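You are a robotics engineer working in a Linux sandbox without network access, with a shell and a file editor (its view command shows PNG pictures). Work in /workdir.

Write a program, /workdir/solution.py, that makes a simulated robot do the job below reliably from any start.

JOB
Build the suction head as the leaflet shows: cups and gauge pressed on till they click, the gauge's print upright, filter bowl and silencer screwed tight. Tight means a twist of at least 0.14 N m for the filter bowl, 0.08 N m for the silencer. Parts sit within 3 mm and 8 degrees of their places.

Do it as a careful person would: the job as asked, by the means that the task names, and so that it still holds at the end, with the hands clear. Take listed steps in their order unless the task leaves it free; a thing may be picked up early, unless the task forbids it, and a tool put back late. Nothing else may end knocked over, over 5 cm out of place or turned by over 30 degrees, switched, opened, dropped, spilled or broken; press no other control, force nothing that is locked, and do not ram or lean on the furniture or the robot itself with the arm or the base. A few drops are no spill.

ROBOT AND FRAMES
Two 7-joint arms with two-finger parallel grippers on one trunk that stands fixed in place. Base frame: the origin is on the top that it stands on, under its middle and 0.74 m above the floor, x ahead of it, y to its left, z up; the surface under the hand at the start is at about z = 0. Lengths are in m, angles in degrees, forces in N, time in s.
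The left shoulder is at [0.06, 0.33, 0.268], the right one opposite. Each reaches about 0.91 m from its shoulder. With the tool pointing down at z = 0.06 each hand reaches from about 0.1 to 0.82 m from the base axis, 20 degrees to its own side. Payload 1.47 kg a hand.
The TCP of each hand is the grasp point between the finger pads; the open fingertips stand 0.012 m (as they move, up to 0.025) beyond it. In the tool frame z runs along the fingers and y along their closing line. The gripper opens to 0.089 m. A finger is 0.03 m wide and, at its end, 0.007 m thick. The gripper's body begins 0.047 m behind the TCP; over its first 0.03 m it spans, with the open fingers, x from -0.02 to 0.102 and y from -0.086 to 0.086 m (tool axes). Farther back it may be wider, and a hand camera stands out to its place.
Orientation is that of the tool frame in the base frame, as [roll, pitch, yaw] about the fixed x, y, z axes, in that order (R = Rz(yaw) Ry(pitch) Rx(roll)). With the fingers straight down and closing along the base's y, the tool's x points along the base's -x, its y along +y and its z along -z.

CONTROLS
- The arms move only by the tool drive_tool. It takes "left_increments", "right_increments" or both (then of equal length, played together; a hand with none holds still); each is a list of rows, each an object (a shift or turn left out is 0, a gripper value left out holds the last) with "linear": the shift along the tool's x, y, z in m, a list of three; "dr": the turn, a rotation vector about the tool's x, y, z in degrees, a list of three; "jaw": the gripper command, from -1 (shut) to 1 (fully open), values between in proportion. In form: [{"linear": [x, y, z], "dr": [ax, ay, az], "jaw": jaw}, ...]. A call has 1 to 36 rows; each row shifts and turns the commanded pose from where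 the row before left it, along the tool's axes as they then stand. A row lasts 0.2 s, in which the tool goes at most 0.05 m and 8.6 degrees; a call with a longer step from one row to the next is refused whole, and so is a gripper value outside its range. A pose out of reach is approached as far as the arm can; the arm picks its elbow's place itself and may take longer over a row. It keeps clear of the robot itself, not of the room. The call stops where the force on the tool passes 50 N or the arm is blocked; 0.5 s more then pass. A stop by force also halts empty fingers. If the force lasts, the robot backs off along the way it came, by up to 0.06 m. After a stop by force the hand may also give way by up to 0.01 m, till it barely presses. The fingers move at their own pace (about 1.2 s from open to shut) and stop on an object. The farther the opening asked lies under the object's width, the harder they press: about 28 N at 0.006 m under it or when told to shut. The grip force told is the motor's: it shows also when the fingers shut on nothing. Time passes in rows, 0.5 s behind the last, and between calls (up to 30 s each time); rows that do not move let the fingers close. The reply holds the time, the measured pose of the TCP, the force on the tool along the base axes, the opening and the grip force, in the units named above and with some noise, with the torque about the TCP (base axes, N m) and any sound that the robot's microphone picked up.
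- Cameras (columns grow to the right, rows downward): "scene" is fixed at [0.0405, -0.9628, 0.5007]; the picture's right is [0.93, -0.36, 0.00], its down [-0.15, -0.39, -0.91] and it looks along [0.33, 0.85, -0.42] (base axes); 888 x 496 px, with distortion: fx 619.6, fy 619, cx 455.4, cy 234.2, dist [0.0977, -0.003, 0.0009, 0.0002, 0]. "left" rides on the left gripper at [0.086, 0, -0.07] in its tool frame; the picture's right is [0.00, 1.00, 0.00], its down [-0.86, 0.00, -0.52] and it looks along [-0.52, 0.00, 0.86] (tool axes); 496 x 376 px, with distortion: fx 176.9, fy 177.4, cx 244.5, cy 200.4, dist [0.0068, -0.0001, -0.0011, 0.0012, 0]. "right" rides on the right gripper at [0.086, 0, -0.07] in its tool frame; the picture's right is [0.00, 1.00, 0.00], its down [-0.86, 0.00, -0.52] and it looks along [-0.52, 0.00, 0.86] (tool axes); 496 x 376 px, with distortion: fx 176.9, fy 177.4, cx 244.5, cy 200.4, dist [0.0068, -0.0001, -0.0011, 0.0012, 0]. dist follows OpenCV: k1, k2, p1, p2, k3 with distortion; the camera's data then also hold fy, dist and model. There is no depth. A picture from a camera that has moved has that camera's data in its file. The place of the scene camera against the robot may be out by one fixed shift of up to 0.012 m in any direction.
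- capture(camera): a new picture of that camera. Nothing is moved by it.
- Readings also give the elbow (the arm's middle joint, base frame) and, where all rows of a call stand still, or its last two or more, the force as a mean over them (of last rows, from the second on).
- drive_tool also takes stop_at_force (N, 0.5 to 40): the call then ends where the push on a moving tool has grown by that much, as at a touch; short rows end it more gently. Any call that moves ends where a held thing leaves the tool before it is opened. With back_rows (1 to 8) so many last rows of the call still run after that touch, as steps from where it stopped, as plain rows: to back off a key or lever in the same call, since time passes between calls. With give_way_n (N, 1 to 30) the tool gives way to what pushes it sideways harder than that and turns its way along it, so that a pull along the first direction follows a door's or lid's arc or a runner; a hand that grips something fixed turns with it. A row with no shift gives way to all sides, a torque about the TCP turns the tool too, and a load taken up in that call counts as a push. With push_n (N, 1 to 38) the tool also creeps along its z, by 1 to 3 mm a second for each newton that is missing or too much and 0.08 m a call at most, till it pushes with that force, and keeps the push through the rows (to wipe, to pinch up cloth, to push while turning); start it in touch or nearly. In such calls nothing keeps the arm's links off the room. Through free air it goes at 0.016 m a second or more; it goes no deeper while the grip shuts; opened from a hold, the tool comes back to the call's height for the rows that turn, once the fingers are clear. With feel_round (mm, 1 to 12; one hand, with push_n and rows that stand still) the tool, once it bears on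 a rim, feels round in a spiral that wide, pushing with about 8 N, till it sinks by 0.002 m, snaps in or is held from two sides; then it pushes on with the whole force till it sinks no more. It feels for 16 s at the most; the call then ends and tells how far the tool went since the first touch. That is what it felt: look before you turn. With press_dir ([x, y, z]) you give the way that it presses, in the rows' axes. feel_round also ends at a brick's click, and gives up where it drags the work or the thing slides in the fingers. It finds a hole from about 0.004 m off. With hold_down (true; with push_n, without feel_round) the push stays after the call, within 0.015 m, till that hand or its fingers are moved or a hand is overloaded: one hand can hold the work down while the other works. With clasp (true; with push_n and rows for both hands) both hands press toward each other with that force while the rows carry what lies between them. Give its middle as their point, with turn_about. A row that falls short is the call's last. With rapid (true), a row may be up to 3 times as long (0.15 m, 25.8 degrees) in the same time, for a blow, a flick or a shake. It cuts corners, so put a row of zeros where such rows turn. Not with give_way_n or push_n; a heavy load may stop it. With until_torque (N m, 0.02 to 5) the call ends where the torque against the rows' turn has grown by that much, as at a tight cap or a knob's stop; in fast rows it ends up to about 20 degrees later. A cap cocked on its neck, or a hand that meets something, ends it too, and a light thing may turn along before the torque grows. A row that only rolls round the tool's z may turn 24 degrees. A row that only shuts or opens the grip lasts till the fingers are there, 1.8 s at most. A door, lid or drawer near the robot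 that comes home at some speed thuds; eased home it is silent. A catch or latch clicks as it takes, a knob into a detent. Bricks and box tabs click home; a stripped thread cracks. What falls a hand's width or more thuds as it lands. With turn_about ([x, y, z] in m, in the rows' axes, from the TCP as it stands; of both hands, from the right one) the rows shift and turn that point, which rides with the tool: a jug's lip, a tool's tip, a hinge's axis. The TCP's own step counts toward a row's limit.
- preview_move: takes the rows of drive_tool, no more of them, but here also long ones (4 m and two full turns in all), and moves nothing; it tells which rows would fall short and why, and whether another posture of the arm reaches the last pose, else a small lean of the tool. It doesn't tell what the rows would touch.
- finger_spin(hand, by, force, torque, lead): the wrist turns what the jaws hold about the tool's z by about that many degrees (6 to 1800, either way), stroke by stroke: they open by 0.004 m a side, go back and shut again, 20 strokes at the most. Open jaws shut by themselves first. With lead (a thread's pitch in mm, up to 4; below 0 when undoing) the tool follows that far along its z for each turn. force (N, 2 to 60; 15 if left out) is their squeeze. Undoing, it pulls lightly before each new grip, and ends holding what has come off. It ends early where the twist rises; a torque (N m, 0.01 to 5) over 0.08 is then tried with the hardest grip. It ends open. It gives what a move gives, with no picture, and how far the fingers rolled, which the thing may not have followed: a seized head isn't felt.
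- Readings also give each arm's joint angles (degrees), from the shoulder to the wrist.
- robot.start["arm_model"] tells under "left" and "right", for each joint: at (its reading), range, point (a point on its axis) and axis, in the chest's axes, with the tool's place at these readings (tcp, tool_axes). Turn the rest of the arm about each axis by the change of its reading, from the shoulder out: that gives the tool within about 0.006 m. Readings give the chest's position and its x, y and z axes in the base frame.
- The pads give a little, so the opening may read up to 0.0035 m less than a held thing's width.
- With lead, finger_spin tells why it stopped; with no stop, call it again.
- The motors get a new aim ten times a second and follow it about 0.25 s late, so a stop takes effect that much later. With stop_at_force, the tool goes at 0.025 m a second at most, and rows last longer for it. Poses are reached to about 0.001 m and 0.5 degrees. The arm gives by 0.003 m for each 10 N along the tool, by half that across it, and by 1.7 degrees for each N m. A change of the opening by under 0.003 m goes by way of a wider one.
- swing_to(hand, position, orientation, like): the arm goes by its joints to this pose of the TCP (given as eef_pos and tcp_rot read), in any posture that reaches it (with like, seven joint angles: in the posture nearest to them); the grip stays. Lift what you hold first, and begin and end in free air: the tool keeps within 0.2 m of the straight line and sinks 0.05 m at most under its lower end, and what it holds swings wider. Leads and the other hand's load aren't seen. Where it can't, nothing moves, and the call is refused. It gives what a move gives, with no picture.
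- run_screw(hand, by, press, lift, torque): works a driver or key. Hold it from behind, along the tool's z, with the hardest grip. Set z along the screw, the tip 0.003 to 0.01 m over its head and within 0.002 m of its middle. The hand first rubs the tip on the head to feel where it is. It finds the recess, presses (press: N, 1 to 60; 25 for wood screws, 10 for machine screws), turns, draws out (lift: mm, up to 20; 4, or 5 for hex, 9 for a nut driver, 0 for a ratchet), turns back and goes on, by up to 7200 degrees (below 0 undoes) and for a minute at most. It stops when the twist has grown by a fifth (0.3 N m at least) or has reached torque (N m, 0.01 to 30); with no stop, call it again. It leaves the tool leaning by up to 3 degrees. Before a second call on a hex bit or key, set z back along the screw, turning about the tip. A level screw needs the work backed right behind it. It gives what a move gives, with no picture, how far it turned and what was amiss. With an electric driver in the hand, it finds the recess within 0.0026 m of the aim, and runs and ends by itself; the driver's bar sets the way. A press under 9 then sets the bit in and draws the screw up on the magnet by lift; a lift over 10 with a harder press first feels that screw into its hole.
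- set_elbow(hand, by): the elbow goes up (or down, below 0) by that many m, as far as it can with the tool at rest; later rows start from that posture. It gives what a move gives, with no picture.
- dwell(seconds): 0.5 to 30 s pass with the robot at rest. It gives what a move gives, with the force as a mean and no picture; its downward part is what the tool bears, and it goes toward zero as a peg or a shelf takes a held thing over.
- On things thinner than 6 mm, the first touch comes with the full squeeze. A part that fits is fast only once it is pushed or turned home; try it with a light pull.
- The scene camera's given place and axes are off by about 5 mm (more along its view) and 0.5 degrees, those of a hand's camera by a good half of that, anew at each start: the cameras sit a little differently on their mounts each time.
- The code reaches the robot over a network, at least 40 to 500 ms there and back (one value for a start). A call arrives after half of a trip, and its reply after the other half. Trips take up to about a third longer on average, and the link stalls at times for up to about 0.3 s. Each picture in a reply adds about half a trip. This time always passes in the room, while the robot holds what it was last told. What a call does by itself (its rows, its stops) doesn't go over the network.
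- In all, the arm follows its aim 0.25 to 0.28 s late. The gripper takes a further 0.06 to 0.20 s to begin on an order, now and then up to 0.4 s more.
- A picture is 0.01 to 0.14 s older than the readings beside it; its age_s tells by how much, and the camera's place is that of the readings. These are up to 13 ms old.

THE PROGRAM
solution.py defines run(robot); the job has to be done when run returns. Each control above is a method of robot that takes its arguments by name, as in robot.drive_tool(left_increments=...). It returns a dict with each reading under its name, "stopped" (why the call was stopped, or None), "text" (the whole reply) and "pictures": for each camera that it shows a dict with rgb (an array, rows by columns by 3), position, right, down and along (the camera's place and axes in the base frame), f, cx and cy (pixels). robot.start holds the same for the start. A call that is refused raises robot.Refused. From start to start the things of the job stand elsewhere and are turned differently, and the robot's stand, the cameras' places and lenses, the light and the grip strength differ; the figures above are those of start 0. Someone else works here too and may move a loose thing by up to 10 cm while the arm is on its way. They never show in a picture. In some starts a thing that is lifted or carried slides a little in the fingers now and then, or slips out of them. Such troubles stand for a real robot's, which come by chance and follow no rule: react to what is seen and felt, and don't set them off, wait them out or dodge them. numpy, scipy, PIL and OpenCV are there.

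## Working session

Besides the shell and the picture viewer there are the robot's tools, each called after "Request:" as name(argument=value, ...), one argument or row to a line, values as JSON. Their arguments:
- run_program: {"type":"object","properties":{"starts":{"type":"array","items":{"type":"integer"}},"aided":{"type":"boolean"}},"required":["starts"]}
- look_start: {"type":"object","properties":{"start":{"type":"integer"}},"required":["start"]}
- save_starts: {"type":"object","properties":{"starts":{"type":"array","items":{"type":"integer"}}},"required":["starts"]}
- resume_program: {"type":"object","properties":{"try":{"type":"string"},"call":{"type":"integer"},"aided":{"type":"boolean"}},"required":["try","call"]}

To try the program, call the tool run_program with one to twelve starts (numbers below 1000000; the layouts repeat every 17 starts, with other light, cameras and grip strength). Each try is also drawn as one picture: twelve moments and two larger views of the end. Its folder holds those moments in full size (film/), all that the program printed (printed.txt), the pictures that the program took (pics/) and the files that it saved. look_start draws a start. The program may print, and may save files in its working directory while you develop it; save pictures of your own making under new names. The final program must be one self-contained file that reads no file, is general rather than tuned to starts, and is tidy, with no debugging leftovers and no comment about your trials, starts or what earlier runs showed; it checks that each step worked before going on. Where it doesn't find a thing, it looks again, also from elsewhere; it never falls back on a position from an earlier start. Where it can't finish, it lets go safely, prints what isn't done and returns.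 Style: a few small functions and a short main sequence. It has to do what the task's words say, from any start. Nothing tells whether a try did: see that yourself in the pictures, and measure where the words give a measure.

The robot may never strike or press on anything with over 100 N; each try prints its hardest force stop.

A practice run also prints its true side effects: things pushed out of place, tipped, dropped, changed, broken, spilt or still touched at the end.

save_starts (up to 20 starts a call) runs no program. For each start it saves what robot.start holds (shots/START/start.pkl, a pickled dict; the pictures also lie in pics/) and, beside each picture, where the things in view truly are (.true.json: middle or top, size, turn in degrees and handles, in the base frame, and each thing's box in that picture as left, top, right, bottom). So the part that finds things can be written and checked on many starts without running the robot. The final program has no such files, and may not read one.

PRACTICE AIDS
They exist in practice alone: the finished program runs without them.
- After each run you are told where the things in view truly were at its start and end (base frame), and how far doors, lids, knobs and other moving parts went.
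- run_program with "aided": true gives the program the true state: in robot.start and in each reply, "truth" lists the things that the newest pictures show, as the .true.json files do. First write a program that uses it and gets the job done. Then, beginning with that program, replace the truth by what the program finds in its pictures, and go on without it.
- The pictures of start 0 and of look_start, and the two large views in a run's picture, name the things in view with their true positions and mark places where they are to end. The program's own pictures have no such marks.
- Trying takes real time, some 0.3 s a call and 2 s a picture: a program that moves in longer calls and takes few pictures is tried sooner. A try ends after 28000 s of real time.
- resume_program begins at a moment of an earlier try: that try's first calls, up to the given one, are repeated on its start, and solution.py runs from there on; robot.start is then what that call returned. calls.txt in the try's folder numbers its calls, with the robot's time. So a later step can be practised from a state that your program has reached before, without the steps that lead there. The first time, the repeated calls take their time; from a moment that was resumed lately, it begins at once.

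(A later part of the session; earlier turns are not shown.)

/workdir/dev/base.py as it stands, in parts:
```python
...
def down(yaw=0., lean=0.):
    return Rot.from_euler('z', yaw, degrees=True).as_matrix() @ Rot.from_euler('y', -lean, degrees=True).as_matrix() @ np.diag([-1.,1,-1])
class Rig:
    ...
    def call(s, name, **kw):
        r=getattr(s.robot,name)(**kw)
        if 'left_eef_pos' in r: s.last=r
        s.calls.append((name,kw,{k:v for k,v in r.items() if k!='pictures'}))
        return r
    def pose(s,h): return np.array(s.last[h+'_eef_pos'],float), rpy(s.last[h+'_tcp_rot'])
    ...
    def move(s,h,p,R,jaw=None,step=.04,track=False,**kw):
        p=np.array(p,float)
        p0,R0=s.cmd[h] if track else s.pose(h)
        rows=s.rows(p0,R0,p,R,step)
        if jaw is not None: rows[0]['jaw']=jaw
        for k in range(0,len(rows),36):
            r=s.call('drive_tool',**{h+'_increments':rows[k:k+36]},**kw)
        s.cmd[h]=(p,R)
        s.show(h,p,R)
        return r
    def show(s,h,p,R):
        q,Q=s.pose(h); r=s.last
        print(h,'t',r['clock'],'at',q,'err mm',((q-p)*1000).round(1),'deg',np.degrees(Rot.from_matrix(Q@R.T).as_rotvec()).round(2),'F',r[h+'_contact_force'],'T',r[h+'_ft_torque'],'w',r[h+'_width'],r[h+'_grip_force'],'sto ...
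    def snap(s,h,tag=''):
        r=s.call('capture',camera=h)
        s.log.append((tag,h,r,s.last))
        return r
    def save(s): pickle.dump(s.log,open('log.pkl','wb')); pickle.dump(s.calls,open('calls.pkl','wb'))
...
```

View /workdir/view/a.png

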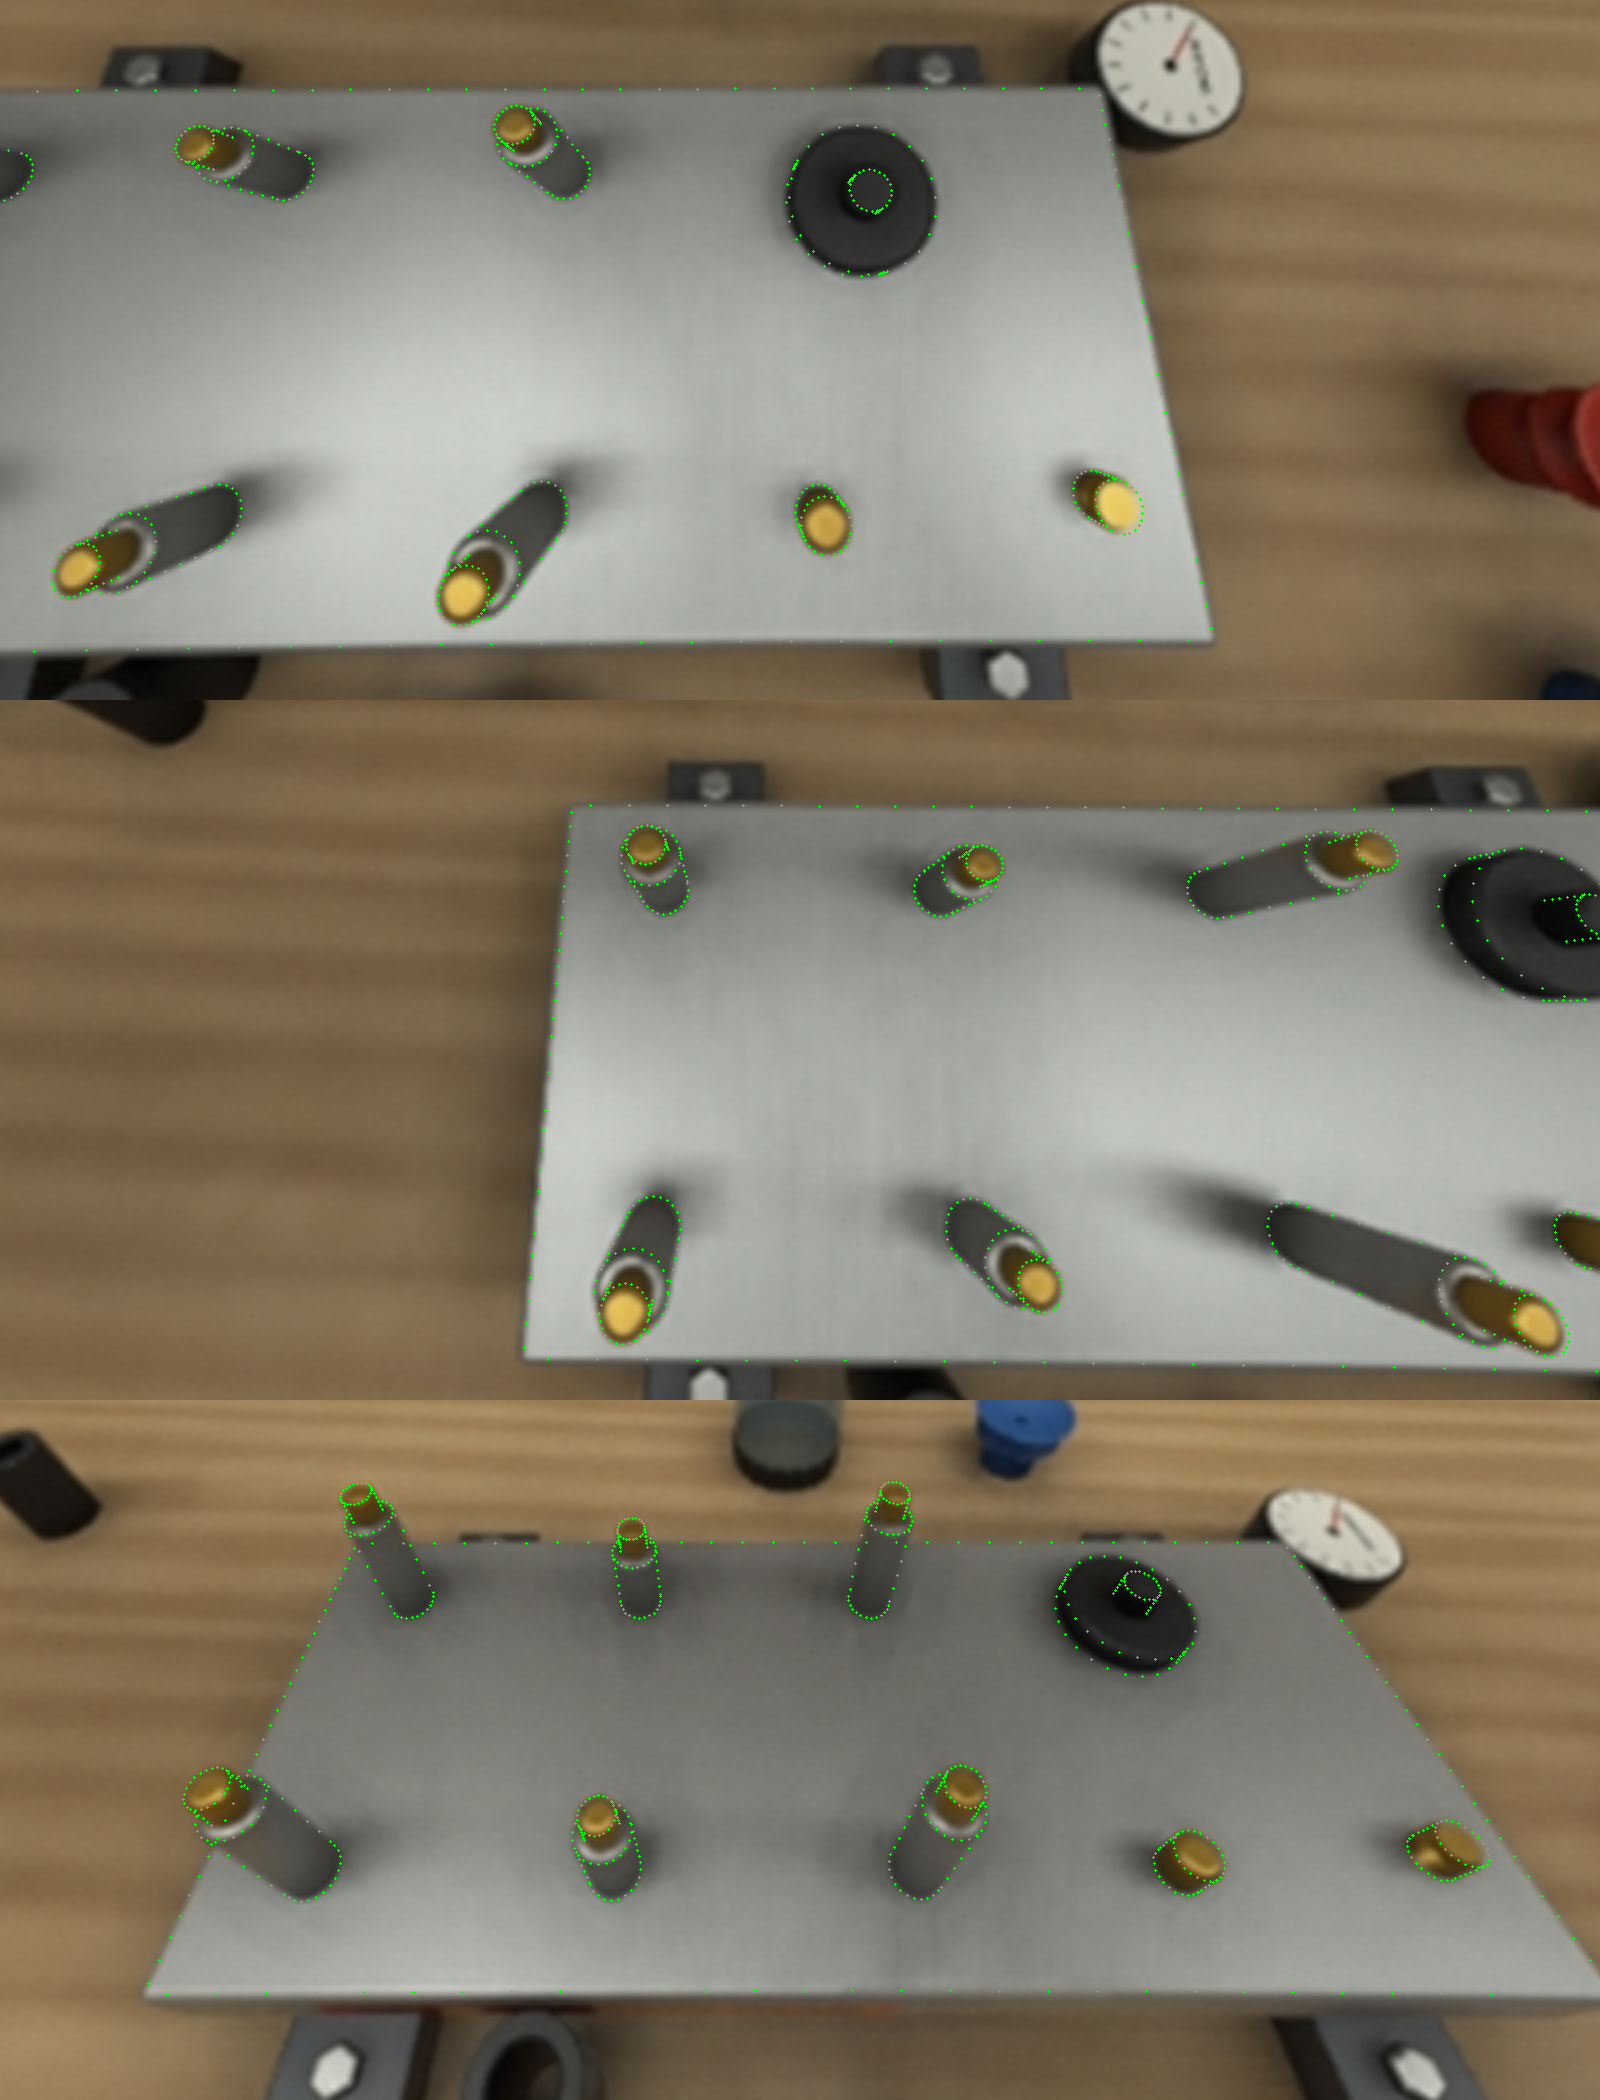

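```bash
cd /workdir; cat > dev/ex3.py <<'E'
def jaw(w): return float(np.clip(w/.089*2-1,-1,1))
def W(u,v): return np.array([.3696+v/1000,-.0698-u/1000])
def align(g,h,p,R,tol=.0005,n=4):
    for k in range(n):
        if np.linalg.norm((g.pose(h)[0]-p)[:2])<tol and k: break
        g.move(h,p,R)
def act(g,h,name,**kw):
    r=g.call(name,**kw); g.show(h,*g.cmd[h]); return r
def pick(g,h,xy,d,z,R,z0=0):
    print('--- pick',xy)
    g.move(h,[*xy,.16],R,jaw=jaw(d+.022))
    g.move(h,[*xy,.095],R); g.snap(h,'pre')
    align(g,h,np.array([*xy,z]),R,.001,2)
    act(g,h,'drive_tool',**{h+'_increments':[{'jaw':-1}]})
    g.move(h,[*xy,.17],R)
def put(g,h,xy,z,R,ztip,off=(0,0),deep=.003):
    xy=xy+np.array(off)/1000
    g.move(h,[*xy,.17],R)
    align(g,h,np.array([*xy,ztip+.005]),R); r=g.snap(h,'over')
    p=g.pose(h)[0]
    print('target z',z)
    act(g,h,'drive_tool',**{h+'_increments':[{'linear':[0,0,(p[2]-z+deep)/4]}]*4},stop_at_force=5)
def leave(g,h,d,R):
    act(g,h,'drive_tool',**{h+'_increments':[{'jaw':jaw(d+.016)}]})
    p=g.pose(h)[0]; g.move(h,[*p[:2],.17],R); r=g.snap(h,'after')
    print([(t['name'],t['centre'],t['tilt'],t['yaw']) for t in r['truth'] if np.linalg.norm(np.array(t['centre'][:2])-p[:2])<.02])
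def push(g,h,n,rows=5,**kw):
    return act(g,h,'drive_tool',**{h+'_increments':[{}]*rows},push_n=n,**kw)
def run(robot):
    g=Rig(robot); R=down(); Z=.0345
    try:
        g.move('right',[.3,-.4,.25],R)
        h='left'
        for src,dst,gz,off in [((.235,.101),(-55,35),.031,(0,0)),((.184,.297),(-55,-35),.031,(2,0))]:
            pick(g,h,src,.02,gz,R); put(g,h,W(*dst),Z+gz,R,.069+gz,off)
            if g.pose(h)[0][2]>Z+gz+.002: push(g,h,8,feel_round=4); push(g,h,8)
            leave(g,h,.02,R)
        for src,dst,gz,off in [((.358,.281),(12,35),.04,(0,1)),((.466,.215),(-122,35),.04,(0,-3))]:
            pick(g,h,src,.02,gz,R); put(g,h,W(*dst),Z+gz,R,.083+gz,off)
            if g.pose(h)[0][2]>Z+gz+.002: push(g,h,8,feel_round=4); push(g,h,8)
            leave(g,h,.02,R)
        pick(g,h,(.483,.276),.022,.038,R); put(g,h,W(82,28),.043+.038,R,.053+.038); push(g,h,8); leave(g,h,.022,R)
        g.move('left',[.3,.35,.25],R)
        h='right'
        for src,dst,gz,d,z,off in [((.345,-.322),(-55,35),.03,.029,.058,(0,0)),((.35,-.439),(-55,-35),.038,.029,.058,(1.5,0)),((.287,-.316),(12,35),.03,.037,.072,(0,0)),((.249,-.232),(-122,35),.038,.037,.072,(0,2.5))]:
            pick(g,h,src,d,gz,R); put(g,h,W(*dst),z+gz,R,z+.011+gz,off)
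            if g.pose(h)[0][2]>z+gz+.007: push(g,h,8,feel_round=4)
            for n in (8,14,20,28):
                if 'click' in push(g,h,n)['text']: break
            act(g,h,'drive_tool',right_increments=[{'linear':[0,0,-.002]}]*2+[{}]*2,stop_at_force=4)
            leave(g,h,d,R)
        pick(g,h,(.5,-.065),.042,.055,R); put(g,h,W(82,28),Z+.055,R,.077+.055); push(g,h,6)
        for k in range(3): act(g,h,'finger_spin',hand=h,by=360,torque=.2,lead=1.5)
        leave(g,h,.042,R)
        pick(g,h,(.318,-.513),.022,.05,R); put(g,h,W(128,-32),Z+.05,R,.045+.05); push(g,h,6)
        for k in range(3): act(g,h,'finger_spin',hand=h,by=360,torque=.12,lead=1.)
        leave(g,h,.022,R)
    finally: g.save()
E
cat dev/base.py dev/ex3.py > solution.py
```

```text
(no output)
```

Request:
run_program(
  starts=[0],
  aided=true,
)

```text
start 0: the program ran to its end; ended at 471 s after 209 calls; force stops 0; side effects: none; picture: runs/005_start0/film.png
truly, at the start (base frame, m): long spacer sleeve middle [0.234, 0.383, 0.019], turned 68.0 degrees; long spacer sleeve middle [0.466, 0.215, 0.019], turned -138.0 degrees; short spacer sleeve middle [0.184, 0.297, 0.012], turned 101.0 degrees; short spacer sleeve middle [0.235, 0.101, 0.012], turned 17.0 degrees; long spacer sleeve middle [0.358, 0.281, 0.019], turned -35.0 degrees; long spacer sleeve middle [0.299, -0.002, 0.019], turned 129.0 degrees; filter element middle [0.483, 0.276, 0.017], turned 138.0 degrees; large suction cup middle [0.287, -0.316, 0.015], turned -86.0 degrees; large suction cup middle [0.496, -0.157, 0.015], turned -52.0 degrees; large suction cup middle [0.274, -0.071, 0.015], turned -24.0 degrees; large suction cup middle [0.249, -0.232, 0.015], turned -40.0 degrees; small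 suction cup middle [0.345, -0.322, 0.015], turned 99.0 degrees; small suction cup middle [0.35, -0.439, 0.015], turned 74.0 degrees; filter bowl middle [0.5, -0.065, 0.026], turned -110.0 degrees; silencer middle [0.318, -0.513, 0.023], turned -50.0 degrees; vacuum gauge middle [0.434, -0.238, 0.015], turned -1.0 degrees
truly, at the end (base frame, m): long spacer sleeve middle [0.234, 0.383, 0.019], turned 68.0 degrees; long spacer sleeve middle [0.405, 0.052, 0.053], turned -134.0 degrees; short spacer sleeve middle [0.184, 0.297, 0.012], turned 101.0 degrees; short spacer sleeve middle [0.405, -0.015, 0.046], turned 12.0 degrees; long spacer sleeve middle [0.405, -0.082, 0.053], turned -45.0 degrees; long spacer sleeve middle [0.299, -0.002, 0.019], turned 129.0 degrees; filter element middle [0.398, -0.152, 0.061], turned 130.0 degrees; large suction cup middle [0.405, -0.082, 0.087], turned -89.0 degrees; large suction cup middle [0.496, -0.157, 0.015], turned -52.0 degrees; large suction cup middle [0.274, -0.071, 0.015], turned -24.0 degrees; large suction cup middle [0.405, 0.052, 0.088], turned -27.0 degrees; small suction cup middle [0.405, -0.015, 0.073], turned 95.0 degrees; small suction cup middle [0.335, -0.015, 0.073], turned 75.0 degrees; filter bowl middle [0.398, -0.152, 0.061], turned 64.0 degrees; silencer middle [0.338, -0.198, 0.057], turned -44.0 degrees; vacuum gauge middle [0.434, -0.238, 0.015], turned -1.0 degrees
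rr mm [0.3 0.9 0.8] deg [-0.2 -0.3 -0.3] F [-0.1, -0.7, -0.6] T [0.01, -0.04, 0.01] w 0.0217 28.1 stop None []
right t 373.1 at [ 0.3195 -0.514   0.1711] err mm [ 1.5 -1.   1.1] deg [-0.   0.1  0.1] F [-0.1, -0.2, 0.6] T [0.02, 0.0, 0.03] w 0.0217 27.6 stop None []
right t 375.6 at [ 0.3401 -0.1937  0.1683] err mm [ 2.5  4.1 -1.7] deg [-0.   0.1  0.1] F [0.0, 0.6, -0.9] T [0.01, -0.01, 0.0] w 0.0217 27.6 stop None []
right t 377.5 at [ 0.3368 -0.1991  0.1005] err mm [-0.8 -1.3  0.5] deg [-0.1  0.1  0.1] F [0.1, 0.6, -0.1] T [0.01, 0.0, 0.03] w 0.0217 27.6 stop None []
right t 378.4 at [ 0.3376 -0.1979  0.1003] err mm [ 0.  -0.1  0.3] deg [-0.1  0.1 -0.4] F [0.5, -1.1, 0.4] T [0.04, 0.02, -0.01] w 0.0217 27.7 stop None []
target z 0.0845
right t 380.3 at [ 0.3386 -0.1978  0.0897] err mm [  1.    0.  -10.3] deg [ 0.   0.1 -0.5] F [0.5, -0.7, 0.4] T [0.02, 0.02, -0.02] w 0.0217 28.0 stop stopped in row 4 (right hand): the force on the tool changed by as much as was asked; the commanded pose now lies on the row's line, as far along as the tool got ["stopped in row 4 (right hand): the force on the tool changed by as much as was asked; the commanded pose now lies on the row's line, as far along as the tool got"]
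right t 382.0 at [ 0.3385 -0.1978  0.0896] err mm [  0.9   0.  -10.4] deg [-0.  -0.1 -0.5] F [1.4, 0.1, 4.6] T [-0.03, -0.04, 0.02] w 0.0217 27.9 stop None []
right t 400.7 at [ 0.3381 -0.1978  0.088 ] err mm [  0.5   0.  -12. ] deg [-0.000e+00 -1.600e-01  1.795e+02] F [-0.1, 0.1, 0.1] T [-0.03, 0.03, -0.02] w 0.0323 0.2 stop None ['fingers rolled: 360.0', 'strokes: 3']
right t 429.3 at [ 0.3382 -0.1979  0.0872] err mm [  0.6  -0.1 -12.8] deg [ 1.600e-01 -1.600e-01  1.795e+02] F [-0.4, -0.1, 0.0] T [0.0, 0.02, -0.05] w 0.0323 0.1 stop None ['fingers rolled: 360.0', 'strokes: 4']
right t 464.6 at [ 0.3383 -0.1979  0.0857] err mm [  0.7  -0.1 -14.3] deg [  -0.34    0.75 -175.  ] F [0.1, -0.4, -0.1] T [-0.01, -0.02, -0.02] w 0.0323 0.0 stop the twist at the wrist rose to the torque asked for ['fingers rolled: 350.0', 'strokes: 5', 'stopped: the twist at the wrist rose to the torque asked for']
right t 465.7 at [ 0.3383 -0.1979  0.0856] err mm [  0.7  -0.1 -14.4] deg [  -0.34    0.75 -175.  ] F [-0.3, -0.4, -0.2] T [0.02, 0.0, 0.0] w 0.0376 0.1 stop None []
right t 470.8 at [ 0.3383 -0.1986  0.1701] err mm [ 0.  -0.7  0.1] deg [ 0.2 -0.2 -0.2] F [-0.5, 0.2, -0.5] T [0.02, -0.02, 0.0] w 0.0376 0.1 stop None []
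[('silencer', [0.338, -0.198, 0.057], 0, -44.0)]
```

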